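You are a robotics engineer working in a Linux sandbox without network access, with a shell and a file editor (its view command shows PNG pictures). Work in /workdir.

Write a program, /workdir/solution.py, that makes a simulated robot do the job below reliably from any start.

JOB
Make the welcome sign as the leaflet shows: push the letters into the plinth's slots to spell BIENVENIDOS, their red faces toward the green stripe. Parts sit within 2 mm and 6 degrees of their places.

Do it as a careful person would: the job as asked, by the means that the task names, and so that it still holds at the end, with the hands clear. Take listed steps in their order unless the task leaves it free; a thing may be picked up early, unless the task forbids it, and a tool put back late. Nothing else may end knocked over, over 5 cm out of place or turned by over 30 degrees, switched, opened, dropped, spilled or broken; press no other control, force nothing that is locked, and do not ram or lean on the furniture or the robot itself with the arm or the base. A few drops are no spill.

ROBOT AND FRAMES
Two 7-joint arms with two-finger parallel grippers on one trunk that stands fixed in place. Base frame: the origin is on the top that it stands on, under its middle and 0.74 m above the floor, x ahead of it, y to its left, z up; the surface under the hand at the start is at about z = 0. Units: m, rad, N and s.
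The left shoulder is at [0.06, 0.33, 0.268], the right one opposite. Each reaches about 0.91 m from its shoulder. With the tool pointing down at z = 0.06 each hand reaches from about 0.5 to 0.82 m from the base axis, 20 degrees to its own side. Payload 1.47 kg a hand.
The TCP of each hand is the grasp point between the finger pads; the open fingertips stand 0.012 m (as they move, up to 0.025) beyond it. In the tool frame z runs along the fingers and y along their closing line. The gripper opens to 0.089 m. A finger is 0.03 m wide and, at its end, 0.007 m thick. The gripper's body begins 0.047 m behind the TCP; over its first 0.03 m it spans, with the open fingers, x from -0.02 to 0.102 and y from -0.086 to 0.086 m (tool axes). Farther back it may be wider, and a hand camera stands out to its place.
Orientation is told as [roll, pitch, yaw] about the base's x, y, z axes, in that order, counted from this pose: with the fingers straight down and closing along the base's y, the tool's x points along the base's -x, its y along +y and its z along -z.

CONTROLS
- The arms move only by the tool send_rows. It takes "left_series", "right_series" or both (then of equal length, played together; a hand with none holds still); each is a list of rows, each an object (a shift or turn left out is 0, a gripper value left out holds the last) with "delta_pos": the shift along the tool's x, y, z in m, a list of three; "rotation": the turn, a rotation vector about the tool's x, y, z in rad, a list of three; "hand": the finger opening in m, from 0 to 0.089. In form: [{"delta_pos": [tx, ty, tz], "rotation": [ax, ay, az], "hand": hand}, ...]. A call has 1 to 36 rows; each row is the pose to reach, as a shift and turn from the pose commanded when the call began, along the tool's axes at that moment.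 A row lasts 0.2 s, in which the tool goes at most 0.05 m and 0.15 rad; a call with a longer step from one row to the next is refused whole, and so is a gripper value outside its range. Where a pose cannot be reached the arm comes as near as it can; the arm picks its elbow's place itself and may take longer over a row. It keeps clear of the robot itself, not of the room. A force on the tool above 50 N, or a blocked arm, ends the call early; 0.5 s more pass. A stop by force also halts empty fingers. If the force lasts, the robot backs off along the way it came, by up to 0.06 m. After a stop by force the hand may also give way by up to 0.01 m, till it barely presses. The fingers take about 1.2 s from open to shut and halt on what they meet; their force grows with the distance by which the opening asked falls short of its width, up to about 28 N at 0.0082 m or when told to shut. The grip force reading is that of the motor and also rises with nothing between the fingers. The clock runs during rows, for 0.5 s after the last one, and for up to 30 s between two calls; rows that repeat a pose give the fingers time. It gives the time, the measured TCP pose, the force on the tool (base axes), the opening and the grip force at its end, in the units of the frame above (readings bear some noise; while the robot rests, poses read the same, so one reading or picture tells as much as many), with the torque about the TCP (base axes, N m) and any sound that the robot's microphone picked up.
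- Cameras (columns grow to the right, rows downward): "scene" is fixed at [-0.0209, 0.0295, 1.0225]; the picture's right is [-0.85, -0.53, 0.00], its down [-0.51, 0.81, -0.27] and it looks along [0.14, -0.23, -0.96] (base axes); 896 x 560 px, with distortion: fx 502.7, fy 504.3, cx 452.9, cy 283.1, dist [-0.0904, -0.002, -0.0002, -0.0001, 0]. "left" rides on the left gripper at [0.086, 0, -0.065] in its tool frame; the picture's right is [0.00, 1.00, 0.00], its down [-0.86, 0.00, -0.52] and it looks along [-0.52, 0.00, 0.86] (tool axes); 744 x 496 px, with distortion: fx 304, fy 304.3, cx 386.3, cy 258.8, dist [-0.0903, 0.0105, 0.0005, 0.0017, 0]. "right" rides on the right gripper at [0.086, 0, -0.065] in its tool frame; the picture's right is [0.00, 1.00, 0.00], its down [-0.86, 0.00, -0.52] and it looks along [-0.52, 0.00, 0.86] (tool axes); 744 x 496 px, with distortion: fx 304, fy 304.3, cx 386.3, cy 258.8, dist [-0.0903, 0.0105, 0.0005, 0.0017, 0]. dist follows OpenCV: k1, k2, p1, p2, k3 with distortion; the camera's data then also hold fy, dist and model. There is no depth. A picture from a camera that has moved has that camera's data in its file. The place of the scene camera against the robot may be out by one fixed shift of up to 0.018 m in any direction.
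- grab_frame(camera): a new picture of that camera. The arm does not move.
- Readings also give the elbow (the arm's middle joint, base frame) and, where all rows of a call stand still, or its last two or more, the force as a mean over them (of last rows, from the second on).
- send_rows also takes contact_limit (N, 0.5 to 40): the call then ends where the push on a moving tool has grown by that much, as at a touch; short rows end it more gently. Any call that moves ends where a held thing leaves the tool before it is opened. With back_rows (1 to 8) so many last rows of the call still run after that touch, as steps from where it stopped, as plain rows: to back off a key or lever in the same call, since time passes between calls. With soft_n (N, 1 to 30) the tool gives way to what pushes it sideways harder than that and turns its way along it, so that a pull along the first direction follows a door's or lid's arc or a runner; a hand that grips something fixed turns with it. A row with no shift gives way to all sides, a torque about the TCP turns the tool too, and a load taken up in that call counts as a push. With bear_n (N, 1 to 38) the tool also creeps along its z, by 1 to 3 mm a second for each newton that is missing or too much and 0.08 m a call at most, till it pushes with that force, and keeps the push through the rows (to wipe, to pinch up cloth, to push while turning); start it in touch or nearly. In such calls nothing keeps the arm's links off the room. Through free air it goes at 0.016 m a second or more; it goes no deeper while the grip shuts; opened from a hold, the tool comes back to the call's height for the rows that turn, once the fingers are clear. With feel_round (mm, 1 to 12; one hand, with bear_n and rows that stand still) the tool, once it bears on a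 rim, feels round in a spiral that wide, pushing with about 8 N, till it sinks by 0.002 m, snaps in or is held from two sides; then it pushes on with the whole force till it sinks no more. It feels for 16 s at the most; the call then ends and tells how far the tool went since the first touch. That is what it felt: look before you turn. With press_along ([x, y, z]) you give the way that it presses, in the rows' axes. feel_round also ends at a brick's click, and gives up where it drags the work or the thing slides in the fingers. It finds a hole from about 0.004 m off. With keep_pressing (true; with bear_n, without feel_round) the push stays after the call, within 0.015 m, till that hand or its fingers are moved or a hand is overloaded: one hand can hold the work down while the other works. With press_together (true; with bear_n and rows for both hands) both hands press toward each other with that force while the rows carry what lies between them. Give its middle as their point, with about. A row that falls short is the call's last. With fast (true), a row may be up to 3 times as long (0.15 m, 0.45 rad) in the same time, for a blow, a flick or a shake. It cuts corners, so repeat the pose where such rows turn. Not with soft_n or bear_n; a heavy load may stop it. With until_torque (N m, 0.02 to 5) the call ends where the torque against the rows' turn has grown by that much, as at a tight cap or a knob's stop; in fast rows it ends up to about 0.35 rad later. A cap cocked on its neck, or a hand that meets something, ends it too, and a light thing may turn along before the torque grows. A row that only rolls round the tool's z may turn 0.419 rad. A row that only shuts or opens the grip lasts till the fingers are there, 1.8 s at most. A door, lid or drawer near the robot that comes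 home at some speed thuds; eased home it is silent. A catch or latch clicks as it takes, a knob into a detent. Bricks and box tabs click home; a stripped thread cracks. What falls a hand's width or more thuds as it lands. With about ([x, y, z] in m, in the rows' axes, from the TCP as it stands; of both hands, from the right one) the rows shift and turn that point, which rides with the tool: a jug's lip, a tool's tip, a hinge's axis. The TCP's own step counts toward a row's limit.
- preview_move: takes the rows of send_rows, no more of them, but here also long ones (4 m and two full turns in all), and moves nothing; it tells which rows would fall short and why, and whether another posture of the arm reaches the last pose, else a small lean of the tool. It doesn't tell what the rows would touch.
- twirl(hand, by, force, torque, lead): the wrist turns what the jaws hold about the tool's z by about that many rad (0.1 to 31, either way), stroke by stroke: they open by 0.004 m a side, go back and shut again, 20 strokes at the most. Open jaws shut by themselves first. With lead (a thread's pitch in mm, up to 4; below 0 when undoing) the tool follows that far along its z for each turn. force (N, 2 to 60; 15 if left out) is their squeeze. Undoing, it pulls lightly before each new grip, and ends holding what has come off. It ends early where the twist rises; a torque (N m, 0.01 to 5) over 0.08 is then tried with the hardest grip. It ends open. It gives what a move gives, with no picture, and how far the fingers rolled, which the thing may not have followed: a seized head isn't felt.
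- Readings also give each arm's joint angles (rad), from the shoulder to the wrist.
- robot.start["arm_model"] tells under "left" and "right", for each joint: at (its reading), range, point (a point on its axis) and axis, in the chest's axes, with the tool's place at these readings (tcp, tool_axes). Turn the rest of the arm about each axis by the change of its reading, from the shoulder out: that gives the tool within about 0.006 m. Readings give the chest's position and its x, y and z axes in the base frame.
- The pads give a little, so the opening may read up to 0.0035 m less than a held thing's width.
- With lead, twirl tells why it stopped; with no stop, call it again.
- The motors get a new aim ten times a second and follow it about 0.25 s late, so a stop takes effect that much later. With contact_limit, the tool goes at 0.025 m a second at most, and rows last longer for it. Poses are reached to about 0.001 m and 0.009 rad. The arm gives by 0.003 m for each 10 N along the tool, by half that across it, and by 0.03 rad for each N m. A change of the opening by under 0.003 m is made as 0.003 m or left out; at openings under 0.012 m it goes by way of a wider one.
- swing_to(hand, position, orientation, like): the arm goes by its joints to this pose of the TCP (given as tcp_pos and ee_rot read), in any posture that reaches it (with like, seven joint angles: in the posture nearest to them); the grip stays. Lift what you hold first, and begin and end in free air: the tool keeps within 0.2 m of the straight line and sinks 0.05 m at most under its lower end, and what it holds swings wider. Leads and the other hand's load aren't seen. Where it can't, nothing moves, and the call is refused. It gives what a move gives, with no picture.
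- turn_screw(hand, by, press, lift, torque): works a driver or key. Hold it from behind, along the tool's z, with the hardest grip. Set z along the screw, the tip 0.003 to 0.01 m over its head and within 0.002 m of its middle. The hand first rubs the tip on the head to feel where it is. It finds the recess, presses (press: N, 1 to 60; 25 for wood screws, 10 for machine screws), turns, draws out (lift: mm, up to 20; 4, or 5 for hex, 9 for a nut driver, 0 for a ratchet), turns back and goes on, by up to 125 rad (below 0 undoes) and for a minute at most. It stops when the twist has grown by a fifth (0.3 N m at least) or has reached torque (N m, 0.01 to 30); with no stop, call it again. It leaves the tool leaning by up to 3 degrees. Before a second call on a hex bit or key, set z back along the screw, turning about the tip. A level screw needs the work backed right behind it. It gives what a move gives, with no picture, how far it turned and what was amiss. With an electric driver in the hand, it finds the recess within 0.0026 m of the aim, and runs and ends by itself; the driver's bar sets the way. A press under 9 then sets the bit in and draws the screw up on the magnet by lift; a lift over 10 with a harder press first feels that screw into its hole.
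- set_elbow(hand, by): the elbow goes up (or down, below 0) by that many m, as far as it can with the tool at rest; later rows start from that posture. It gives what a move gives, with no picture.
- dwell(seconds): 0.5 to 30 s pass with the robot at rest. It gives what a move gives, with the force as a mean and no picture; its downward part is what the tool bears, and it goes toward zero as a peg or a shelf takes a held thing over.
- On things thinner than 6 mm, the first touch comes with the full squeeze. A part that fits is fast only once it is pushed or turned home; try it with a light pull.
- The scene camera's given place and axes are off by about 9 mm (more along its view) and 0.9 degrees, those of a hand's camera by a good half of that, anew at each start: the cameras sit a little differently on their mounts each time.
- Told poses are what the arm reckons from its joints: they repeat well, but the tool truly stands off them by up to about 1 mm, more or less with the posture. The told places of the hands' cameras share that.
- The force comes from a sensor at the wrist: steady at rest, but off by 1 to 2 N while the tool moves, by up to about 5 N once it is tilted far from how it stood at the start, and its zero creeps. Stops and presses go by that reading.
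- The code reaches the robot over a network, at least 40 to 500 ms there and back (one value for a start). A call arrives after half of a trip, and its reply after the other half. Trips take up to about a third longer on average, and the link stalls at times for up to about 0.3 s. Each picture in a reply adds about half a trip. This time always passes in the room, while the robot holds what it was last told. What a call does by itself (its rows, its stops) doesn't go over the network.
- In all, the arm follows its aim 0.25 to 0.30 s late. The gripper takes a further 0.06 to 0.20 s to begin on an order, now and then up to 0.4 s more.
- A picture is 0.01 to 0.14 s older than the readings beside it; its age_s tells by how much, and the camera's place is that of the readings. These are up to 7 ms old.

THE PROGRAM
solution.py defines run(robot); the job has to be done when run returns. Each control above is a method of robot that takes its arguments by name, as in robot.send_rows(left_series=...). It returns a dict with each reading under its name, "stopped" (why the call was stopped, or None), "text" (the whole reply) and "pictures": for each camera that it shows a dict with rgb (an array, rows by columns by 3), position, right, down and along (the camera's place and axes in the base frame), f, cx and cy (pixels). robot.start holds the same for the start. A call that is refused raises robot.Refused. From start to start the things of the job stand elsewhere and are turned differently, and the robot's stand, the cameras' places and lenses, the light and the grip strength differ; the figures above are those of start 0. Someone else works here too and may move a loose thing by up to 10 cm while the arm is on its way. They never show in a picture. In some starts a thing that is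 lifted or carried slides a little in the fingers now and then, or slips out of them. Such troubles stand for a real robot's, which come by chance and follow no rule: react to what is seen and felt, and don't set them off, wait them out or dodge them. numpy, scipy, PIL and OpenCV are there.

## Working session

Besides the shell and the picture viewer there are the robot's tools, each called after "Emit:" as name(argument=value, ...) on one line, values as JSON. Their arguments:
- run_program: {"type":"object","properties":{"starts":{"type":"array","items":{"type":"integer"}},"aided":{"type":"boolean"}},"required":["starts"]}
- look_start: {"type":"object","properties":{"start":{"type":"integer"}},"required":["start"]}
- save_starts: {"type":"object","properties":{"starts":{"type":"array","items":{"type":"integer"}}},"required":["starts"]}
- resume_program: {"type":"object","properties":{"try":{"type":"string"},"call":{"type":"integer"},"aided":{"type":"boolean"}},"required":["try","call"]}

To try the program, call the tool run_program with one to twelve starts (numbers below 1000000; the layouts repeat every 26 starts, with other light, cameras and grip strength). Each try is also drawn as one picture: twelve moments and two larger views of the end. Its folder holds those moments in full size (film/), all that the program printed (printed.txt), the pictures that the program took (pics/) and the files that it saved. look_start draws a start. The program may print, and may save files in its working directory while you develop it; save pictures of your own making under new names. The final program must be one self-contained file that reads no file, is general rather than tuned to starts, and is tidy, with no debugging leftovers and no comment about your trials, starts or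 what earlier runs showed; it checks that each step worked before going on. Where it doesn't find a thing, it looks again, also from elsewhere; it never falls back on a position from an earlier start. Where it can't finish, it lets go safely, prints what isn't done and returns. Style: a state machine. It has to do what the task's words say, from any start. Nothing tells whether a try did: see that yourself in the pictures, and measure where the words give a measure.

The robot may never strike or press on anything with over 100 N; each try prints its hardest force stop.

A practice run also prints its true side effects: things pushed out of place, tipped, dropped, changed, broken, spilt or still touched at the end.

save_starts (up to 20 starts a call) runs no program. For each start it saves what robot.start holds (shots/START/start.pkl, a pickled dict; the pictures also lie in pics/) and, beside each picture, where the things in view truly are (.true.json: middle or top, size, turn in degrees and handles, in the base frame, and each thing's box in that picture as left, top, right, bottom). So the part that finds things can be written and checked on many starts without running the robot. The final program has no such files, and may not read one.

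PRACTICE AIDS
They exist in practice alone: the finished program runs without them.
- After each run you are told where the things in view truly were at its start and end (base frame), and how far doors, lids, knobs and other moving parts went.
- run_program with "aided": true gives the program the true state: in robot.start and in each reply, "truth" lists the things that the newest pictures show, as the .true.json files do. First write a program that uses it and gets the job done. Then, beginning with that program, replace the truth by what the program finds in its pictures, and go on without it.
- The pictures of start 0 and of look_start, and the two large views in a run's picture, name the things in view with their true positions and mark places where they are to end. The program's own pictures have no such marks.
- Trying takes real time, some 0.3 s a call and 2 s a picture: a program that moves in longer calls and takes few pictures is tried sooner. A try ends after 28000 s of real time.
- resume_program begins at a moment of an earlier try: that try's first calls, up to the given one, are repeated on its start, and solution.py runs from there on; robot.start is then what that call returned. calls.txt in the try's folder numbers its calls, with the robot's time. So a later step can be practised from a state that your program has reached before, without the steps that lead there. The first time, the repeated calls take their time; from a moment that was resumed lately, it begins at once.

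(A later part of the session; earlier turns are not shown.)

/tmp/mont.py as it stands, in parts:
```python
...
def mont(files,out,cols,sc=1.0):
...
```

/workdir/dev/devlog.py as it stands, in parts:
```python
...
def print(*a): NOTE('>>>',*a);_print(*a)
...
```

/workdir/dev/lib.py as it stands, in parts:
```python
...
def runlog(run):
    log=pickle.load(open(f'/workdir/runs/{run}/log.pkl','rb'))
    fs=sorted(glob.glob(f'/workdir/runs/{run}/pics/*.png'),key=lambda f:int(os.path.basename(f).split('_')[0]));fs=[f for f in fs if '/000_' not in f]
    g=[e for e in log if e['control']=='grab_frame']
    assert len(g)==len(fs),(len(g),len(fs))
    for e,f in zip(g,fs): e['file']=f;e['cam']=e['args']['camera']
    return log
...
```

Emit:
run_program(starts=[158,159,155])

```text
start 158: the program ran to its end; ended at 762 s after 423 calls; force stops 0; side effects: none; picture: runs/035_start158/film.png
truly, at the start (base frame, m): sign plinth middle [0.301, -0.275, 0.019], turned 91.0 degrees; red letter b middle [0.175, -0.52, 0.043], turned -90.0 degrees; red letter i middle [0.175, 0.21, 0.043], turned -90.0 degrees; red letter e middle [0.235, 0.15, 0.043], turned -90.0 degrees; red letter n middle [0.115, -0.46, 0.043], turned -90.0 degrees; red letter v middle [0.115, 0.21, 0.043], turned -90.0 degrees; red letter e middle [0.235, -0.52, 0.043], turned -90.0 degrees; red letter n middle [0.175, 0.15, 0.043], turned -90.0 degrees; red letter i middle [0.175, -0.46, 0.043], turned -90.0 degrees; red letter d middle [0.115, -0.52, 0.043], turned -90.0 degrees; red letter o middle [0.235, 0.21, 0.043], turned -90.0 degrees; red letter s middle [0.115, 0.15, 0.043], turned -90.0 degrees; leaflet middle [0.508, -0.168, 0.133], turned -92.0 degrees
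truly, at the end (base frame, m): sign plinth middle [0.301, -0.275, 0.019], turned 91.0 degrees; red letter b middle [0.304, -0.462, 0.063], turned 91.0 degrees; red letter i middle [0.303, -0.428, 0.063], turned 90.0 degrees; red letter e middle [0.301, -0.273, 0.063], turned 91.0 degrees; red letter n middle [0.3, -0.233, 0.063], turned 91.0 degrees; red letter v middle [0.302, -0.314, 0.063], turned 91.0 degrees; red letter e middle [0.303, -0.397, 0.063], turned 91.0 degrees; red letter n middle [0.302, -0.357, 0.063], turned 91.0 degrees; red letter i middle [0.3, -0.199, 0.063], turned 91.0 degrees; red letter d middle [0.3, -0.166, 0.063], turned 91.0 degrees; red letter o middle [0.299, -0.126, 0.063], turned 91.0 degrees; red letter s middle [0.299, -0.087, 0.063], turned 91.0 degrees
CARRY: the right arm was stopped on its way
The sign is done.
filled 11 calls 423 clock 762.3

start 159: the program ran to its end; ended at 1233 s after 647 calls; force stops 0; side effects: none; picture: runs/035_start159/film.png
truly, at the start (base frame, m): sign plinth middle [0.26, -0.15, 0.019], turned 81.0 degrees; red letter b middle [0.175, -0.52, 0.043], turned -90.0 degrees; red letter i middle [0.175, 0.21, 0.043], turned -90.0 degrees; red letter e middle [0.235, 0.15, 0.043], turned -90.0 degrees; red letter n middle [0.115, -0.46, 0.043], turned -90.0 degrees; red letter v middle [0.115, 0.21, 0.043], turned -90.0 degrees; red letter e middle [0.235, -0.52, 0.043], turned -90.0 degrees; red letter n middle [0.175, 0.15, 0.043], turned -90.0 degrees; red letter i middle [0.175, -0.46, 0.043], turned -90.0 degrees; red letter d middle [0.115, -0.52, 0.043], turned -90.0 degrees; red letter o middle [0.235, 0.21, 0.043], turned -90.0 degrees; red letter s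 middle [0.115, 0.15, 0.043], turned -90.0 degrees; leaflet middle [0.48, -0.135, 0.133], turned -86.0 degrees
truly, at the end (base frame, m): sign plinth middle [0.258, -0.151, 0.019], turned 81.0 degrees; red letter b middle [0.228, -0.336, 0.063], turned 81.0 degrees; red letter i middle [0.27, -0.076, 0.063], turned 81.0 degrees; red letter e middle [0.258, -0.15, 0.063], turned 80.0 degrees; red letter n middle [0.265, -0.111, 0.063], turned 81.0 degrees; red letter v middle [0.251, -0.19, 0.063], turned 81.0 degrees; red letter e middle [0.238, -0.271, 0.063], turned 81.0 degrees; red letter n middle [0.245, -0.232, 0.063], turned 81.0 degrees; red letter i middle [0.233, -0.302, 0.063], turned 81.0 degrees; red letter d middle [0.276, -0.044, 0.063], turned 81.0 degrees; red letter o middle [0.282, -0.005, 0.063], turned 81.0 degrees; red letter s middle [0.288, 0.034, 0.063], turned 81.0 degrees; handle bar middle [0.075, 0.62, 0.018], turned -90.0 degrees
INSERT: the V does not go home
INSERT: the V does not go home
INSERT: the V does not go home
The V has to be put down and gripped afresh.
INSPECT: the N is not seen to be home
HAND_OVER: the right arm was stopped on its way
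PRESS: the D does not stand home
The D has to be put down and gripped afresh.
The sign is done.
filled 11 calls 647 clock 1232.7

start 155: the program ran to its end; ended at 2235 s after 956 calls; force stops 1, the hardest at 60 N; side effects: none; picture: runs/035_start155/film.png
truly, at the start (base frame, m): sign plinth middle [0.255, -0.112, 0.019], turned -77.0 degrees; red letter b middle [0.175, -0.52, 0.043], turned -90.0 degrees; red letter i middle [0.175, 0.21, 0.043], turned -90.0 degrees; red letter e middle [0.235, 0.15, 0.043], turned -90.0 degrees; red letter n middle [0.115, -0.46, 0.043], turned -90.0 degrees; red letter v middle [0.115, 0.21, 0.043], turned -90.0 degrees; red letter e middle [0.235, -0.52, 0.043], turned -90.0 degrees; red letter n middle [0.175, 0.15, 0.043], turned -90.0 degrees; red letter i middle [0.175, -0.46, 0.043], turned -90.0 degrees; red letter d middle [0.115, -0.52, 0.043], turned -90.0 degrees; red letter o middle [0.235, 0.21, 0.043], turned -90.0 degrees; red letter s middle [0.115, 0.15, 0.043], turned -90.0 degrees; leaflet middle [0.5, -0.138, 0.133], turned -86.0 degrees
truly, at the end (base frame, m): sign plinth middle [0.255, -0.112, 0.019], turned -77.0 degrees; red letter b middle [0.213, 0.07, 0.063], turned -77.0 degrees; red letter i middle [0.22, 0.037, 0.063], turned -77.0 degrees; red letter e middle [0.227, 0.006, 0.063], turned -77.0 degrees; red letter n middle [0.236, -0.033, 0.063], turned -77.0 degrees; red letter v middle [0.246, -0.075, 0.063], turned -77.0 degrees; red letter e middle [0.255, -0.114, 0.063], turned -77.0 degrees; red letter n middle [0.228, -0.12, 0.043], turned 17.0 degrees; red letter o middle [0.235, 0.21, 0.043], turned -90.0 degrees; red letter s middle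 [0.115, 0.15, 0.043], turned -90.0 degrees; handle bar middle [0.075, 0.62, 0.018], turned -90.0 degrees
INSERT: the N does not enter its slot
INSERT: the N does not enter its slot
GAUGE: the N has turned in the fingers
The N has to be put down and gripped afresh.
INSPECT: the N is not seen to be home
The N has to be put down and gripped afresh.
The plinth is not where it was.
The plinth is not where it was.
GATHER: the fingers do not get round the N
GATHER: the N is not in the fingers
The N has to be drawn into the open.
DRAG: the fingertips did not meet the N
GATHER: the fingers do not get round the N
GATHER: the N is not in the fingers
GATHER: the N is not in the fingers
GATHER: the left hand was stopped short
GATHER: the right arm was stopped on its way
Not done: the N in slot 7, the I in slot 8, the D in slot 9, the O in slot 10, the S in slot 11
filled 6 calls 956 clock 2234.5
```

```bash
cd /workdir; grep -nE "^(==|>>>|INJ|hold|seated|gather|close|drag|choose|held|short)|force on the tool (went|was|rose)|above|50 N" runs/035_start155/notes.txt | awk -F: '$1>230' | cut -c1-150 | grep -vE "== (CARRY|APPROACH|GAUGE|INSERT|RECOVER|FIND_LEAF|CHOOSE|PICK|RELEASE)" | head -120
```

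```text
235:hold [-0.5357 -0.1088  7.068 ]
240:short -0.4 [ 1.1885 -0.4009]
242:seated -0.4 [ 0.8816 -0.0584]
247:choose E 0 [('r', 0, 38), ('r', 7, 35), ('r', -7, 35), ('r', 14, 32), ('r', -14, 30)]
271:hold [ 0.013  -0.5085  0.6845]
276:short 9.4 [1.6056 0.1848]
280:seated -1.8 [-1.2874 -0.1144]
284:== PRESS
292:choose N 0 [('r', 14, 25), ('r', 7, 25), ('r', 0, 21), ('r', -7, 5)]
316:hold [-0.1209  1.8353 18.7838]
321:short 11.3 [ 0.9223 -0.147 ]
325:short 11.1 [0.2818 0.0826]
329:short 10.9 [ 1.3782 -0.0047]
333:short 12.9 [-2.0496  0.1028]
337:short 11.3 [0.1232 0.144 ]
341:short 11.0 [-0.3477 -0.3859]
345:short 10.6 [ 2.8075 -0.2989]
349:short 13.0 [-2.6315  0.9739]
351:>>> INSERT: the N does not enter its slot
367:hold [ 1.1591  3.4236 19.5963]
372:short 10.3 [0.4132 0.3017]
377:short 11.1 [-0.2454  0.6785]
381:short 9.9 [1.8994 0.2992]
386:short 10.2 [-1.4589  0.3187]
390:short 11.4 [0.1877 0.8691]
394:short 9.9 [ 0.4924 -0.1837]
399:short 9.6 [3.2038 0.0841]
404:short 11.5 [-2.7825  0.6627]
406:>>> INSERT: the N does not enter its slot
422:hold [ 1.13    3.1912 19.9545]
423:>>> GAUGE: the N has turned in the fingers
426:== LAY_DOWN
427:>>> The N has to be put down and gripped afresh.
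436:== INSPECT
451:>>> INSPECT: the N is not seen to be home
465:== SEARCH
479:close 3 [0.3152 0.1463 0.0187] (np.float64(734.7624832862394), np.float64(0.19701733916770126)) [-1.    0.02 -0.  ]
480:== GATHER
482:gather right LAY_DOWN (0.020999999999999998, 0.009, array([-0.0184,  0.0021, -0.9998]), np.float64(0.011725740320402816)) [ 6.1844 -0.     30.0057
491:== LAY_DOWN
492:>>> The N has to be put down and gripped afresh.
503:== SEARCH
517:close 3 [ 0.3456 -0.0301  0.0048] (np.float64(2463.1551157102485), np.float64(0.02806846131369001)) [-0.01 -1.    0.  ]
518:== GATHER
520:gather right HAND_OVER (np.float64(0.04920000000000001), np.float64(0.037200000000000004), array([ 0.,  0., -1.]), np.float64(0.004965892745873954
528:== HAND_OVER
532:held (np.float64(7483.050617039658), np.float64(0.015080178711562134)) [-0.11    0.3901 -1.3266] [ 0.9613  0.     -0.    ] [0.25   0.0147 0.2385]
559:>>> The plinth is not where it was.
561:== FIND_PLINTH
576:>>> The plinth is not where it was.
578:== FIND_PLINTH
595:hold [-0.8712  4.5035 -0.5384]
600:short 10.6 [0.8855 0.6448]
604:short 10.7 [ 0.6391 -0.4435]
608:short 11.8 [1.5574 1.0276]
612:short 10.7 [-0.0366 -0.4041]
616:short 11.6 [-0.1889  0.8806]
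620:short 10.5 [ 0.4821 -0.6948]
624:short 4.7 [ 4.199  -0.1296]
628:seated 2.1 [3.6674 0.0201]
632:== PRESS
641:== SEARCH
653:close 3 [0.1491 0.4072 0.048 ] (np.float64(-435.6806008464647), np.float64(0.784171441695991)) [-0.15 -0.32  0.93]
662:close 3 [0.1548 0.4245 0.0428] (np.float64(-321.516828350214), np.float64(0.6968279998257204)) [-0.13  0.38  0.91]
670:close 3 [0.2348 0.211  0.0422] (np.float64(-140.86780813566946), np.float64(0.2702733949270571)) [ 0.   -0.01  1.  ]
693:close 3 [0.4184 0.6317 0.0591] (np.float64(163.7896994792757), np.float64(0.3260312519580374)) [0.02 0.41 0.91]
708:close 2 [0.1445 0.428  0.0187] (np.float64(679.5732724260912), np.float64(0.10953497312829753)) [ 0.76 -0.65 -0.04]
709:== GATHER
711:gather left LAY_DOWN (0.015, 0.009, array([-0.0122,  0.6463, -0.763 ]), np.float64(0.00602086324919643)) [-2.9305 -0.     42.7387] [-0.9793 -0.   
722:>>> GATHER: the fingers do not get round the N
728:== SEARCH
750:close 0 [0.2379 0.5035 0.0178] (np.float64(559.0791928729816), np.float64(0.11200835661369268)) [-0.77  0.64  0.02]
751:== GATHER
753:gather right LAY_DOWN (0.020999999999999998, 0.009, array([ 0.0136,  0.6372, -0.7706]), np.float64(0.009035911776121206)) [ 6.1819 -0.     52.8241
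766:>>> GATHER: the N is not in the fingers
772:== SEARCH
796:close 3 [0.1777 0.5657 0.0331] (np.float64(152.576994446163), np.float64(0.38167983401181815)) [ 1.    0.07 -0.06]
809:close 3 [0.1723 0.5645 0.0322] (np.float64(156.34089322911925), np.float64(0.3895841992549697)) [ 0.82  0.4  -0.42]
825:close 0 [0.1291 0.5001 0.0869] (np.float64(180.4260269585204), np.float64(0.2901292339752411)) [ 0.5   0.69 -0.53]
834:close 3 [0.1155 0.5341 0.1034] (np.float64(-376.4773490943388), np.float64(0.6210364619036483)) [-0.25  0.41  0.88]
838:close 0 [0.1416 0.423  0.0196] (np.float64(675.9669160154308), np.float64(0.10522114014631456)) [ 0.81 -0.59  0.03]
839:== GATHER
841:== DRAG
843:>>> The N has to be drawn into the open.
844:drag left [0.1709 0.4133 0.0612] [ 0.  0. -1.] [0.07 0.   0.  ]
853:>>> DRAG: the fingertips did not meet the N
859:== SEARCH
888:close 3 [0.1275 0.5166 0.0872] (np.float64(-479.85997618488693), np.float64(0.6266154159266432)) [0.13 0.46 0.88]
891:close 0 [0.1329 0.4899 0.0946] (np.float64(300.35294122712315), np.float64(0.2699289969257978)) [-0.38  0.65  0.65]
902:close 3 [0.1918 0.5222 0.0881] (np.float64(-44.15346725387779), np.float64(0.49526568780704117)) [ 0.23 -0.25  0.94]
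913:close 0 [0.1877 0.5373 0.0643] (np.float64(456.79104692458776), np.float64(0.06847815151377859)) [ 0.25 -0.27  0.93]
914:== GATHER
916:gather left CARRY (0.020999999999999998, 0.009, array([-0.2734, -0.0176, -0.9617]), np.float64(0.013492517683119926)) [ 0. -0. 27.] [ 0. -0. -1.]
922:>>> GATHER: the fingers do not get round the N
928:== SEARCH
961:close 3 [0.1295 0.5206 0.0898] (np.float64(-491.4794057465486), np.float64(0.6372200899034686)) [0.03 0.37 0.93]
964:close 0 [0.1321 0.4954 0.0931] (np.float64(312.45444498809593), np.float64(0.2643548299587173)) [-0.21  0.62  0.76]
973:close 3 [0.1825 0.5582 0.057 ] (np.float64(251.45075267194338), np.float64(0.33831573246283897)) [-0.33  0.28  0.9 ]
981:close 3 [0.2278 0.5226 0.0712] (np.float64(-354.01214678691315), np.float64(0.5934152009879611)) [-0.23 -0.09 -0.97]
998:close 3 [0.4689 0.6041 0.0788] (np.float64(-169.13848130203533), np.float64(0.5017298774852288)) [ 0.43  0.41 -0.81]
1008:close 3 [0.2004 0.509  0.0818] (np.float64(-231.29830685686002), np.float64(0.6082938744390305)) [ 0.05 -0.32 -0.95]
1012:close 0 [0.2315 0.4744 0.1076] (np.float64(351.6644550819352), np.float64(0.012855384928461605)) [ 0.67  0.54 -0.5 ]
1018:close 1 [0.1622 0.3865 0.0652] (np.float64(724.0761560758109), np.float64(0.09125448592393963)) [ 0.77 -0.63  0.1 ]
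1019:== GATHER
1021:gather left LAY_DOWN (0.020999999999999998, 0.009, array([ 0.0291,  0.6266, -0.7788]), np.float64(0.008661112623488683)) [-9.2777  0.     51.9917
1027:>>> GATHER: the N is not in the fingers
1033:== SEARCH
1043:close 0 [0.4053 0.6236 0.0647] (np.float64(193.15960567988716), np.float64(0.18056019802745105)) [-0.35 -0.03 -0.94]
1045:close 0 [0.1811 0.6509 0.0815] (np.float64(538.961909486335), np.float64(0.07887402350263349)) [0.85 0.46 0.27]
1046:== GATHER
1048:gather left LAY_DOWN (0.08499999999999999, 0.073, array([ 0.2467,  0.1158, -0.9621]), np.float64(0.01069588494533498)) [-17.9195  -9.6835  24.5  
1054:>>> GATHER: the N is not in the fingers
1060:== SEARCH
1081:close 3 [0.1311 0.5197 0.0915] (np.float64(-468.09003240037174), np.float64(0.65854808948073)) [0.13 0.24 0.96]
1085:close 0 [0.1326 0.4916 0.0944] (np.float64(329.32717880947615), np.float64(0.26534594391061256)) [-0.32  0.64  0.7 ]
1095:close 3 [0.1908 0.5231 0.0836] (np.float64(4.760575356279704), np.float64(0.4638911223951603)) [ 0.19 -0.27  0.94]
1106:close 0 [0.188  0.5394 0.0641] (np.float64(475.0646490831848), np.float64(0.038827233603362946)) [ 0.3  -0.28  0.91]
1107:== GATHER
1109:gather left LAY_DOWN (0.020999999999999998, 0.009, array([-0.276 , -0.0158, -0.961 ]), np.float64(0.010679486023748509)) [-1.9618 -0.     47.135 
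1113:>>> GATHER: the left hand was stopped short
```

View /workdir/runs/035_start155/film.png

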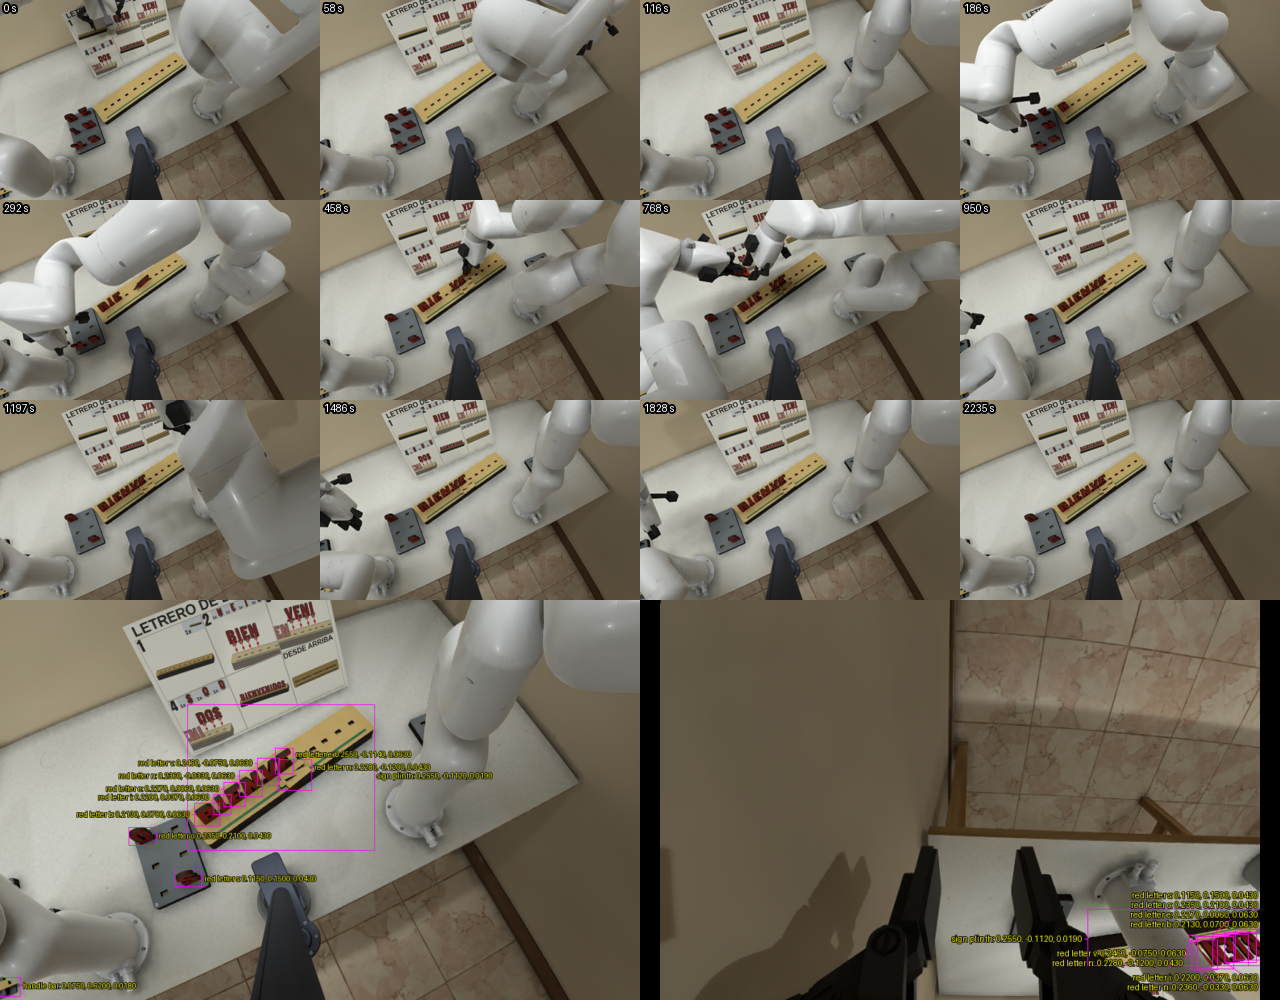

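```bash
cd /workdir; sed -n '1108,1150p' runs/035_start155/notes.txt | grep -v rough | cut -c1-190 | tail -24; grep -nE "force" runs/035_start155/notes.txt | grep -v "as much as was asked" | cut -c1-220; sed -n '700,712p' runs/035_start155/notes.txt | cut -c1-150; sed -n 1,20p dev/src/f4_loose.py; sed -n 44,262p dev/src/f4_loose.py
```

```text
   #912 2100.0 swing r [170.7 260.6 257.7] [0.0 -11.3 159.3] F[0.7, -0.4, -0.2] g30.0 q[1.1,0.4,0.3,1.4,0.1,1.3,1.7]  
   #914 pic right
   #915 2103.6 swing r [261.7 -34.3 198.6] [41.0 5.6 160.4] F[0.0, 0.7, -1.5] g30.0 q[0.7,0.3,0.4,1.9,-0.2,1.8,1.6]  
   #916 2106.4 swing r [374.0 -331.5 213.9] [-1.6 1.8 101.3] F[0.3, 0.0, 0.1] g30.0 q[-0.2,-0.6,0.2,2.6,0.1,1.1,1.3]  
   #917 2109.0 swing r [149.6 -641.4 222.1] [-0.1 0.6 21.7] F[0.2, 0.0, -0.1] g30.0 q[-1.6,-0.5,0.3,2.5,0.2,1.1,1.3]  
   #918 2110.9 swing r [-258.3 -397.2 209.8] [22.7 -12.7 -20.5] F[0.5, -0.5, 0.7] g30.0 q[-2.5,-0.1,-0.3,2.2,-0.2,1.5,0.7]  
   #919 2113.0 swing r [-237.6 -661.8 280.2] [0.3 -0.4 2.4] F[0.3, -0.1, -0.1] g30.0 q[-2.2,-0.1,-0.1,2.0,-0.0,1.2,0.8]  
   #920 2116.1 swing l [-32.3 631.3 319.3] [17.2 -16.2 -17.6] F[0.0, 0.1, -0.6] g30.5 q[-2.1,-0.6,-0.1,2.4,0.4,1.4,0.7]  
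   #921 2121.0 swing l [169.0 256.7 257.2] [0.0 -11.4 154.5] F[0.7, 0.8, 0.5] g30.0 q[0.7,-1.1,-0.1,2.7,-0.0,1.7,0.2]  
   #923 pic left
   #924 2127.3 swing l [211.9 318.4 212.2] [-4.8 -0.3 145.8] F[0.2, 0.1, 0.2] g30.5 q[0.3,-1.4,-0.1,2.9,-0.1,1.5,-0.3]  
   #925 2129.7 swing l [385.5 445.8 305.8] [2.1 51.2 165.1] F[0.1, -1.3, -0.6] g30.0 q[-0.9,-0.9,0.1,2.8,1.1,1.1,-1.5]  
   #926 2131.5 swing l [166.4 470.6 291.7] [0.0 -14.8 154.5] F[0.3, 0.6, 0.4] g30.0 q[-1.6,-1.3,0.5,2.6,0.3,1.7,-1.9]  
   #928 pic left
   #929 2136.6 swing l [132.6 520.8 291.8] [0.0 -14.9 -85.3] F[0.6, -0.3, 0.7] g30.0 q[-1.8,-0.8,0.4,2.4,0.3,1.7,0.0]  
   #931 pic left
   #932 2141.9 swing l [106.3 465.8 291.6] [-0.1 -14.9 34.4] F[0.4, 0.8, 0.0] g30.0 q[-1.8,-1.5,0.0,2.8,0.3,1.7,2.0]  
   #934 pic left
close 3 [0.1297 0.5174 0.0912] (np.float64(-476.899410210293), np.float64(0.628038819553997)) [0.03 0.4  0.92]
   #935 2154.7 swing l [-237.4 662.5 279.3] [-0.5 -0.3 -2.4] F[0.5, 0.4, 0.1] g30.0 q[-2.2,-0.1,-0.1,2.0,-0.0,1.2,0.8]  
close 0 [0.1369 0.483  0.1009] (np.float64(306.2481946515525), np.float64(0.2794317900032571)) [-0.48  0.65  0.58]
   #936 2162.7 swing l [76.3 520.9 360.8] [-10.6 -23.6 33.7] F[0.2, -0.1, -0.4] g30.5 q[-1.0,-1.2,-0.5,2.5,-0.1,1.6,2.5]  
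   #937 2164.2 swing l [168.3 470.1 311.7] [0.3 -14.8 -2.5] F[0.5, -0.1, 0.0] g30.0 q[-0.5,-1.3,-0.3,2.6,-0.2,1.6,2.5]  
   #939 pic left
1166:   #952 2228.5 swing r [-93.8 -636.7 302.9] [6.8 -8.7 54.1] F[0.4, 0.6, 0.5] g30.0 q[-1.9,-0.3,-0.1,2.1,-0.1,1.5,0.2]  the force on the tool passed its limit at 60 N (the readings are from  stops so far: 1, the hard
   #536 1032.4 swing l [145.8 580.2 435.3] [22.7 14.1 -60.8] F[0.3, 1.1, -0.8] g0.0 q[-1.4,-1.0,0.0,2.3,0.2,1.4,0.6]  
   #537 1034.5 swing l [-284.8 595.0 346.8] [-1.9 3.8 0.4] F[0.4, 0.4, 0.3] g0.0 q[-2.3,-0.2,-0.2,1.9,-0.1,1.4,0.7]  
   #538 1035.8 swing l [-236.4 662.3 279.8] [-0.2 -0.3 -2.4] F[0.1, 0.9, 0.1] g0.0 q[-2.2,-0.1,-0.1,2.0,-0.0,1.2,0.8]  
   #539 1039.1 swing r [110.4 -157.1 248.5] [29.8 19.3 -74.7] F[0.8, -1.0, 0.9] g29.7 q[-2.8,-1.8,-0.2,2.9,-0.8,2.5,1.2]  
   #540 1040.9 swing r [96.2 8.6 233.3] [0.4 0.9 -115.1] F[0.2, -0.2, -0.2] g29.7 q[-2.9,-1.8,-0.8,2.3,-1.2,2.3,1.5]  
   #541 1043.4 swing r [375.1 286.4 212.3] [-6.0 -8.2 127.6] F[0.5, 0.0, 0.3] g29.7 q[-2.7,-1.2,-1.6,1.1,-1.3,1.5,2.5]  
   #542 1044.9 swing r [227.3 361.9 229.8] [0.1 -26.5 145.1] F[1.5, 0.7, 0.2] g29.7 q[-2.4,-1.3,-1.4,0.8,-1.1,1.5,2.2]  
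   #544 pic right
close 2 [0.1445 0.428  0.0187] (np.float64(679.5732724260912), np.float64(0.10953497312829753)) [ 0.76 -0.65 -0.04]
== GATHER
   vs truth None tilt 93
gather left LAY_DOWN (0.015, 0.009, array([-0.0122,  0.6463, -0.763 ]), np.float64(0.00602086324919643)) [-2.9305 -0.     42.7387] [-0.9793 -0.     -0
   #545 1078.0 swing r [327.2 241.8 223.6] [-1.3 -0.8 131.0] F[0.6, 0.0, 0.0] g29.7 q[-2.7,-0.9,-1.9,1.2,-0.9,1.5,2.4]  
# ---------------------------------------------------------------------------------------------
# Finding a loose letter among the known things
# ---------------------------------------------------------------------------------------------

RED_PAINT, BARE_WOOD, DARK_EDGE = range(3)
ANY_COLOUR = [RED_PAINT, BARE_WOOD, DARK_EDGE]
PRINT_WIDTH = 0.372             # of the red print in the middle of the leaflet
SLIDE_COST = 2e7                # in votes, times the square of how far a held letter would have slid

# A box: the pose of its middle, its half lengths, and which of the letters' colours it may show.
Box = namedtuple("Box", "frame half colours")


def box(frame, corner, opposite, colours=ANY_COLOUR):
    return Box(frame @ pose(np.add(corner, opposite) / 2), abs(np.subtract(corner, opposite)) / 2, colours)


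def slab(top, length, width, depth, colours):
    return box(top, (-length / 2, -width / 2, -depth), (length / 2, width / 2, 0), colours)



def easel_box(easel):
    face = easel.foot @ pose(turn=(LEAFLET_SLOPE, 0, 0))
    return box(face, (-easel.half_width, 0, -0.1), (easel.half_width, LEAFLET_LENGTH, 0.001))


def fingertip(gap):
    """How far the fingertips stand beyond the TCP: the fingers swing on links."""
    return np.sqrt(0.055 ** 2 - (gap / 2 - 0.009) ** 2) - 0.03


def gripper_boxes(tool, gap):
    tip, inner = fingertip(gap), gap / 2
    joints = ((0, 0.017, 0, FINGER_THICKNESS), (0.017, 0.037, 0, 0.011), (0.037, 0.054, 0, 0.021),
              (0.054, 0.1, -inner, 0.038))
    fingers = [box(tool, (-FINGER_WIDTH / 2, side * (inner + inside), tip - start),
                   (FINGER_WIDTH / 2, side * (inner + outside), tip - end))
               for start, end, inside, outside in joints for side in (-1, 1)]
    return fingers + [box(tool, (-0.022, -0.05, -0.077), (0.022, 0.05, -0.047)),
                      box(tool, (-0.04, -0.055, -0.15), (0.04, 0.055, -0.077)),
                      box(tool, (0.06, -0.025, -0.11), (0.105, 0.025, -0.047))]


def cast(picture, boxes):
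    """For each pixel, how far off the nearest box is and which colours it may show, with some leeway."""
    pixels = lattice(*(np.arange(0.5, size, 2) for size in picture.size)).transpose(1, 0, 2)
    rays, eye = picture.rays(pixels).T.astype(np.float32), picture.frame[:3, 3]
    depth, colours = np.full(rays.shape[1], 9, np.float32), np.zeros((rays.shape[1], 3), np.uint8)
    for frame, half, shown in boxes:
        start = apply(inverse(frame), eye)[:, None].astype(np.float32)
        slopes = 1 / (frame[:3, :3].T.astype(np.float32) @ rays + 1e-9)
        middle, spread = -start * slopes, abs(slopes) * half[:, None].astype(np.float32)
        enter, leave = (middle - spread).max(axis=0), (middle + spread).min(axis=0)
        hit = (enter > 0) & (enter < leave) & (enter < depth)
        depth[hit], colours[hit] = enter[hit], np.isin(ANY_COLOUR, shown)
    depth = cv2.erode(depth.reshape(pixels.shape[:2]), np.ones((3, 3)))
    colours = cv2.dilate(colours.reshape(*pixels.shape[:2], 3), np.ones((5, 5)))
    return [cv2.resize(image, tuple(picture.size), interpolation=cv2.INTER_NEAREST) for image in (depth, colours)]


class Evidence:
    """What a picture tells of a letter that is not among the known boxes.

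    A letter's colour speaks for it where the boxes do not explain it; any other colour speaks against it.
    """

    def __init__(self, picture, boxes, gap):
        self.picture = picture
        self.supports = [support for support in boxes if support.colours == [DARK_EDGE]]
        self.depth, expected = cast(picture, boxes + gripper_boxes(picture.tool, gap))
        rgb = cv2.GaussianBlur(picture.rgb, (0, 0), 0.6)
        light = np.maximum(rgb[..., 0], 1.3 * rgb[..., 1])
        line = (light < 0.6 * cv2.morphologyEx(light, cv2.MORPH_CLOSE, np.ones((11, 11)))) & ~is_green(rgb)
        seen = np.stack((is_red(rgb), is_tan(rgb), line | is_brown(rgb)), axis=-1)
        self.news = (seen & (expected == 0)).astype(np.float32)
        seen[..., BARE_WOOD] = is_tan(rgb, 0.82)        # wood with a sheen on it looks like the walls
        self.votes = self.news - ~seen
        self.softened = {}

    def soft_votes(self, leeway):
        """The votes for points that may be this many pixels off, with the depth of the known things."""
        if leeway not in self.softened:
            votes = cv2.dilate(self.votes, np.ones((leeway // 2 * 2 + 1,) * 2))
            self.softened[leeway] = np.dstack((cv2.GaussianBlur(votes, (0, 0), 0.7 + leeway / 2), self.depth))
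        return self.softened[leeway]

    def weigh(self, surface, places, leeway):
        """How many pixels each patch of a letter's surface would cover at each place, and their votes."""
        seen_from = (inverse(self.picture.frame) @ places).astype(np.float32)
        axes = seen_from[:, :3, :3].transpose(0, 2, 1)
        points = surface.points @ axes + seen_from[:, None, :3, 3]
        distances = np.linalg.norm(points, axis=-1)
        found = sample(self.soft_votes(leeway), self.picture.pixels(points))
        areas = -dot(surface.areas @ axes, points) / distances ** 3 * self.picture.focal.prod()
        areas *= (areas > 0) & (distances < found[..., 3] + 0.004)
        return areas, found[:, np.arange(len(surface.colours)), surface.colours]


def find_leaflet(evidences, guess):
    """The easel on whose face the pictures agree about the leaflet's red print; None if they do not."""
    face = lattice(np.arange(-0.45, 0.45, 0.004), np.arange(0.02, LEAFLET_LENGTH, 0.004), [0]).reshape(-1, 3)
    face = apply(pose(turn=(LEAFLET_SLOPE, 0, 0)), face)
    inks = [cv2.GaussianBlur(evidence.news[..., RED_PAINT], (0, 0), 1.5) for evidence in evidences]

    def agreement(foot):
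        points = apply(foot, face)
        ink = np.array([sample(image, evidence.picture.project(points)) for image, evidence in zip(inks, evidences)])
        return (ink.sum(axis=0) ** 2 - (ink ** 2).sum(axis=0)) / 2

    foot = guess
    for step, shifts, turns in ((0.008, 14, 10), (0.002, 4, 4)):
        tried = lattice([0], np.arange(-shifts, shifts + 1) * step, np.arange(-turns, turns + 1) * step * 5)
        foot = max((slid(foot, values) for values in tried.reshape(-1, 3)), key=lambda at: agreement(at).sum())
    printed = np.sort(face[agreement(foot) > 0.5, 0])
    NOTE("leaflet", len(printed), printed[[3, -4]] if len(printed) > 8 else None)
    if len(printed) < 80 or printed[-4] - printed[3] > LEAFLET_WIDTH:
        return None
    first, last = printed[[3, -4]]
    doubt = abs(PRINT_WIDTH - (last - first)) + 0.002
    return Easel(slid(foot, ((first + last) / 2, 0, 0)), (LEAFLET_WIDTH + doubt) / 2)


# Patches of a letter's surface: where they are, their areas as outward vectors, their colours.
Surface = namedtuple("Surface", "points areas colours")


def surface_of(glyph, spacing):
    flat = lattice(np.arange(-0.0195, 0.02, spacing), np.arange(spacing / 2 - TAB_LENGTH, LETTER_HEIGHT, spacing))
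    flat = flat.reshape(-1, 2)
    tab = (flat[:, 1] < 0) & (abs(flat[:, 0]) < TAB_WIDTH / 2)
    flat, tab = (column[tab | (glyph.depth_inside(flat) > 0)] for column in (flat, tab))
    parts = [(on_side(flat, side), np.tile((0, side * spacing ** 2, 0), (len(flat), 1)),
              np.where(tab | (side == BACK), BARE_WOOD, RED_PAINT)) for side in (FRONT, BACK)]
    outline = np.vstack((glyph.loops[0][:1], TAB, glyph.loops[0][1:]))
    for loop in [outline] + glyph.loops[1:]:
        loop = np.vstack((loop, loop[:1]))
        run = np.append(0, np.cumsum(np.linalg.norm(np.diff(loop, axis=0), axis=1)))
        ends = np.column_stack([np.interp(np.linspace(0, run[-1], int(run[-1] / spacing)), run, axis)
                                for axis in loop.T])
        for side in (-0.5, 0.5):
            outward = on_side(np.diff(ends, axis=0)[:, ::-1] * (1, -1), 0) * THICKNESS / 2
            parts.append((on_side((ends[1:] + ends[:-1]) / 2, side), outward, np.full(len(outward), DARK_EDGE)))
    points, areas, colours = map(np.concatenate, zip(*parts))
    return Surface(points.astype(np.float32), areas.astype(np.float32), colours)


def jiggled(places, shifts, turns):
    """Letters' poses, shifted and turned about their middles by amounts in the base frame."""
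    moved = places @ pose(LETTER_MIDDLE)
    rotations = Rotation.from_rotvec(turns.reshape(-1, 3)).as_matrix().reshape(*turns.shape, 3)
    moved[..., :3, :3] = rotations @ moved[..., :3, :3]
    moved[..., :3, 3] += shifts
    return moved @ pose(-LETTER_MIDDLE)


# A letter's pose, the votes for it in each picture, and the share of its surface that the pictures deny.
Find = namedtuple("Find", "place votes denied")


def settle(evidences, glyph, places, stages, rng, tool=None):
    """The pose near the given ones that the evidence bears out best, by ever finer random steps.

    A stage is the leeway in pixels, the size of the steps and how many poses are followed up.
    A letter that a tool holds can only turn about the closing line, and hardly slides.
    """
    corners, freedom, stiffness, pinch = glyph.corners, np.eye(3), 0, np.zeros(3)
    if tool is not None:
        freedom, stiffness, pinch = np.outer(tool[:3, 1], tool[:3, 1]), SLIDE_COST, apply(tool, PIVOT * UP)
    pinched = apply(inverse(places[0]), pinch)
    for leeway, step, kept in stages:
        surface = surface_of(glyph, min(0.002 + leeway * 0.0004, 0.005))

        def merit(tried):
            points = corners @ np.swapaxes(tried[..., :3, :3], -1, -2) + tried[..., None, :3, 3]
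            above = np.where(corners[:, 2] < 0, np.inf, box_distance(points, evidences[0].supports))
            sunk = np.maximum(-np.minimum(above, points[..., 2]).min(axis=-1), 0)
            votes = sum(dot(*evidence.weigh(surface, tried.reshape(-1, 4, 4), leeway)) for evidence in evidences)
            slide = tried[..., :3, :3] @ pinched + tried[..., :3, 3] - pinch
            return votes.reshape(sunk.shape) - 2e5 * len(evidences) * sunk - stiffness * dot(slide, slide)

        places = places[np.argsort(-merit(places))[:kept]]
        for _ in range(5):
            steps = rng.normal(0, step, (2, len(places), 40, 3)) * rng.uniform(0, 1.5, (2, len(places), 40, 1))
            steps[:, :, 0] = 0
            tried = jiggled(np.repeat(places[:, None], 40, axis=1), steps[0], steps[1] @ freedom / 0.02)
            places = tried[np.arange(len(tried)), merit(tried).argmax(axis=1)]
    place = places[merit(places).argmax()]
    areas, votes = np.concatenate([evidence.weigh(surface, place[None], 0) for evidence in evidences], axis=2)[:, 0]
    return Find(place, areas @ votes / len(evidences), areas[votes < -0.5].sum() / (areas.sum() + 1e-9))


ROUGH_STAGES = ((8, 0.005, 40), (4, 0.003, 16))
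FINE_STAGES = ((2, 0.0015, 12), (0, 0.0008, 8), (0, 0.0004, 3))
HELD_STAGES = ((8, 0.004, 12), (4, 0.002, 12), (0, 0.002, 8), (0, 0.001, 8), (0, 0.0007, 4), (0, 0.0004, 3))


def likely_spots(evidences, around, within):
    """The points where the pictures show most of the letters' colours unexplained, the likeliest first."""
    span = np.arange(-within, within, 0.006)
    grid = lattice(around[0] + span, around[1] + span, (0.005, 0.024, 0.043, 0.06, 0.075)).reshape(-1, 3)
    total, seen = np.zeros(len(grid)), np.zeros(len(grid))
    for evidence in evidences:
        news = cv2.GaussianBlur(evidence.news @ np.float32((1, 1, 0.5)), (0, 0), 9)
        found = sample(np.dstack((news, evidence.depth)), evidence.picture.project(grid))
        visible = np.linalg.norm(grid - evidence.picture.frame[:3, 3], axis=1) < found[:, 1] + 0.01
        total, seen = total + np.sqrt(found[:, 0]) * visible, seen + visible
    scores, spots = total / (seen + 0.5), []
    while scores.max() > 0.12 and len(spots) < 4:
        spots.append(grid[scores.argmax()])
        scores[np.linalg.norm(grid[:, :2] - spots[-1][:2], axis=1) < 0.035] = 0
    return spots


def levelled(place):
    """A letter that seems to lie nearly flat on the bench, a rack or the plinth lies quite flat."""
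    middle, normal = apply(place, LETTER_MIDDLE), place[:3, 1] * np.sign(place[2, 1])
    for level in np.array((0, RACK_HEIGHT, PLINTH_HEIGHT)) + THICKNESS / 2:
        if normal[2] > np.cos(0.1) and abs(middle[2] - level) < 0.002:
            return pose((*middle[:2], level), np.cross(normal, UP)) @ pose(-middle) @ place
    return place


def locate(evidences, glyph, spot, rng):
    """The letter's pose near a spot: flat, upright, on its side or leaning."""
    rests = Rotation.create_group("O").as_matrix()
    yaws = Rotation.from_rotvec(np.outer(np.radians(np.arange(0, 90, 10)), UP)).as_matrix()
    turns = np.concatenate((np.tile((yaws[:, None] @ rests).reshape(-1, 3, 3), (8, 1, 1)),
                            Rotation.from_quat(rng.normal(size=(1000, 4))).as_matrix()))
    places = np.tile(np.eye(4), (len(turns), 1, 1))
    places[:, :3, :3] = turns
    places[:, :3, 3] = spot - turns @ LETTER_MIDDLE + rng.normal(0, 0.007, (len(turns), 3))
    rough = settle(evidences, glyph, places, ROUGH_STAGES + FINE_STAGES[:1], rng).place
    flips = [pose(middle, np.pi * axis) @ pose(-middle) for axis in np.eye(4, 3)
             for middle in (LETTER_MIDDLE, LETTER_HEIGHT / 2 * UP)]
    return settle(evidences, glyph, np.repeat(rough @ flips, 2, axis=0), ROUGH_STAGES[1:] + FINE_STAGES, rng)
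```

```bash
cd /workdir; sed -n '1152,1175p' runs/035_start155/notes.txt | cut -c1-210; cat > /tmp/w/v155.py <<'EOF'
exec(open('/workdir/dev/lib.py').read())
L=runlog('035_start155')
g=[e for e in L if e['control']=='grab_frame']
print([e['n'] for e in g if 490<e['n']<560], [e['n'] for e in g if e['n']>925])
sel=[e for e in g if 490<e['n']<=544]
sel=sel[:2]+sel[-2:]+[e for e in g if e['n'] in (928,939)]
mont([e['file'] for e in sel],'/tmp/w/m.png',2,1.0);print([e['n'] for e in sel])
EOF
python3 /tmp/w/v155.py
```

```text
   #942 pic left
   #943 2176.7 swing l [221.8 498.6 311.3] [-0.1 -14.9 -122.4] F[0.2, 0.2, 0.7] g30.0 q[-1.5,-0.7,0.5,2.3,0.3,1.8,-0.2]  
   #945 pic left
close 3 [0.1922 0.5087 0.0878] (np.float64(-75.22719047430448), np.float64(0.507856539784143)) [-0.18 -0.24 -0.95]
rough [0.17  0.408 0.043] [0.1625 0.3886 0.0688] (np.float64(1069.2330863892257), np.float64(0.05758171487796749))
   #946 2189.9 swing l [232.4 292.1 267.0] [7.0 -12.2 136.9] F[0.4, 1.0, 0.6] g30.0 q[-0.4,-1.0,0.4,2.6,0.3,1.7,-1.0]  
   #947 2191.3 swing l [196.4 324.4 251.6] [0.1 -26.5 117.7] F[0.6, 1.4, 0.0] g30.0 q[-0.1,-1.1,0.4,2.7,-0.0,1.7,-1.0]  
   #949 pic left
   #950 2196.9 swing l [-109.4 610.4 447.6] [9.4 20.7 -11.9] F[0.5, 1.4, 0.4] g30.0 q[-1.9,-0.7,-0.1,2.1,-0.3,1.4,1.0]  
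   #951 2198.6 swing l [-237.6 662.3 278.6] [-0.4 -0.4 -2.5] F[0.4, 0.2, 0.2] g30.5 q[-2.2,-0.1,-0.1,2.0,-0.0,1.2,0.8]  
close 1 [0.1577 0.395  0.0586] (np.float64(1009.9591309423226), np.float64(0.05789397356288988)) [ 0.79 -0.61 -0.06]
== GATHER
   vs truth None tilt 93
gather right LAY_DOWN (0.020999999999999998, 0.009, array([-0.0013,  0.6083, -0.7937]), np.float64(0.00792662467205171)) [-5.7493 -0.     53.8238] [-0.8998  0.     -0.4364]
   #952 2228.5 swing r [-93.8 -636.7 302.9] [6.8 -8.7 54.1] F[0.4, 0.6, 0.5] g30.0 q[-1.9,-0.3,-0.1,2.1,-0.1,1.5,0.2]  the force on the tool passed its limit at 60 N (the readings are from  stops so far: 1, the
>>> GATHER: the right arm was stopped on its way
== GIVE_UP
>>> Not done: the N in slot 7, the I in slot 8, the D in slot 9, the O in slot 10, the S in slot 11
   #953 2230.5 send_ r [-94.4 -637.1 301.5] [8.0 -9.4 55.4] F[1.6, 2.6, 0.1] g36.1    stops so far: 1, the hardest at 60 N
   #954 2231.4 send_ r [-94.4 -637.1 301.5] [8.0 -9.4 55.4] F[1.7, 2.4, 0.2] g36.1    stops so far: 1, the hardest at 60 N
== FINISH
   #955 2232.4 send_ r [-94.4 -637.1 301.5] [8.0 -9.4 55.4] F[1.4, 2.5, 0.2] g36.1    stops so far: 1, the hardest at 60 N
   #956 2234.5 swing r [-237.2 -662.9 279.4] [0.4 -0.5 2.4] F[0.2, -0.1, -0.1] g36.1 q[-2.2,-0.1,-0.1,2.0,-0.0,1.3,0.8]   stops so far: 1, the hardest at 60 N
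[492, 496, 499, 502, 505, 508, 511, 514, 517, 521, 525, 529, 534, 544] [928, 931, 934, 939, 942, 945, 949]
[492, 496, 534, 544, 928, 939]
```

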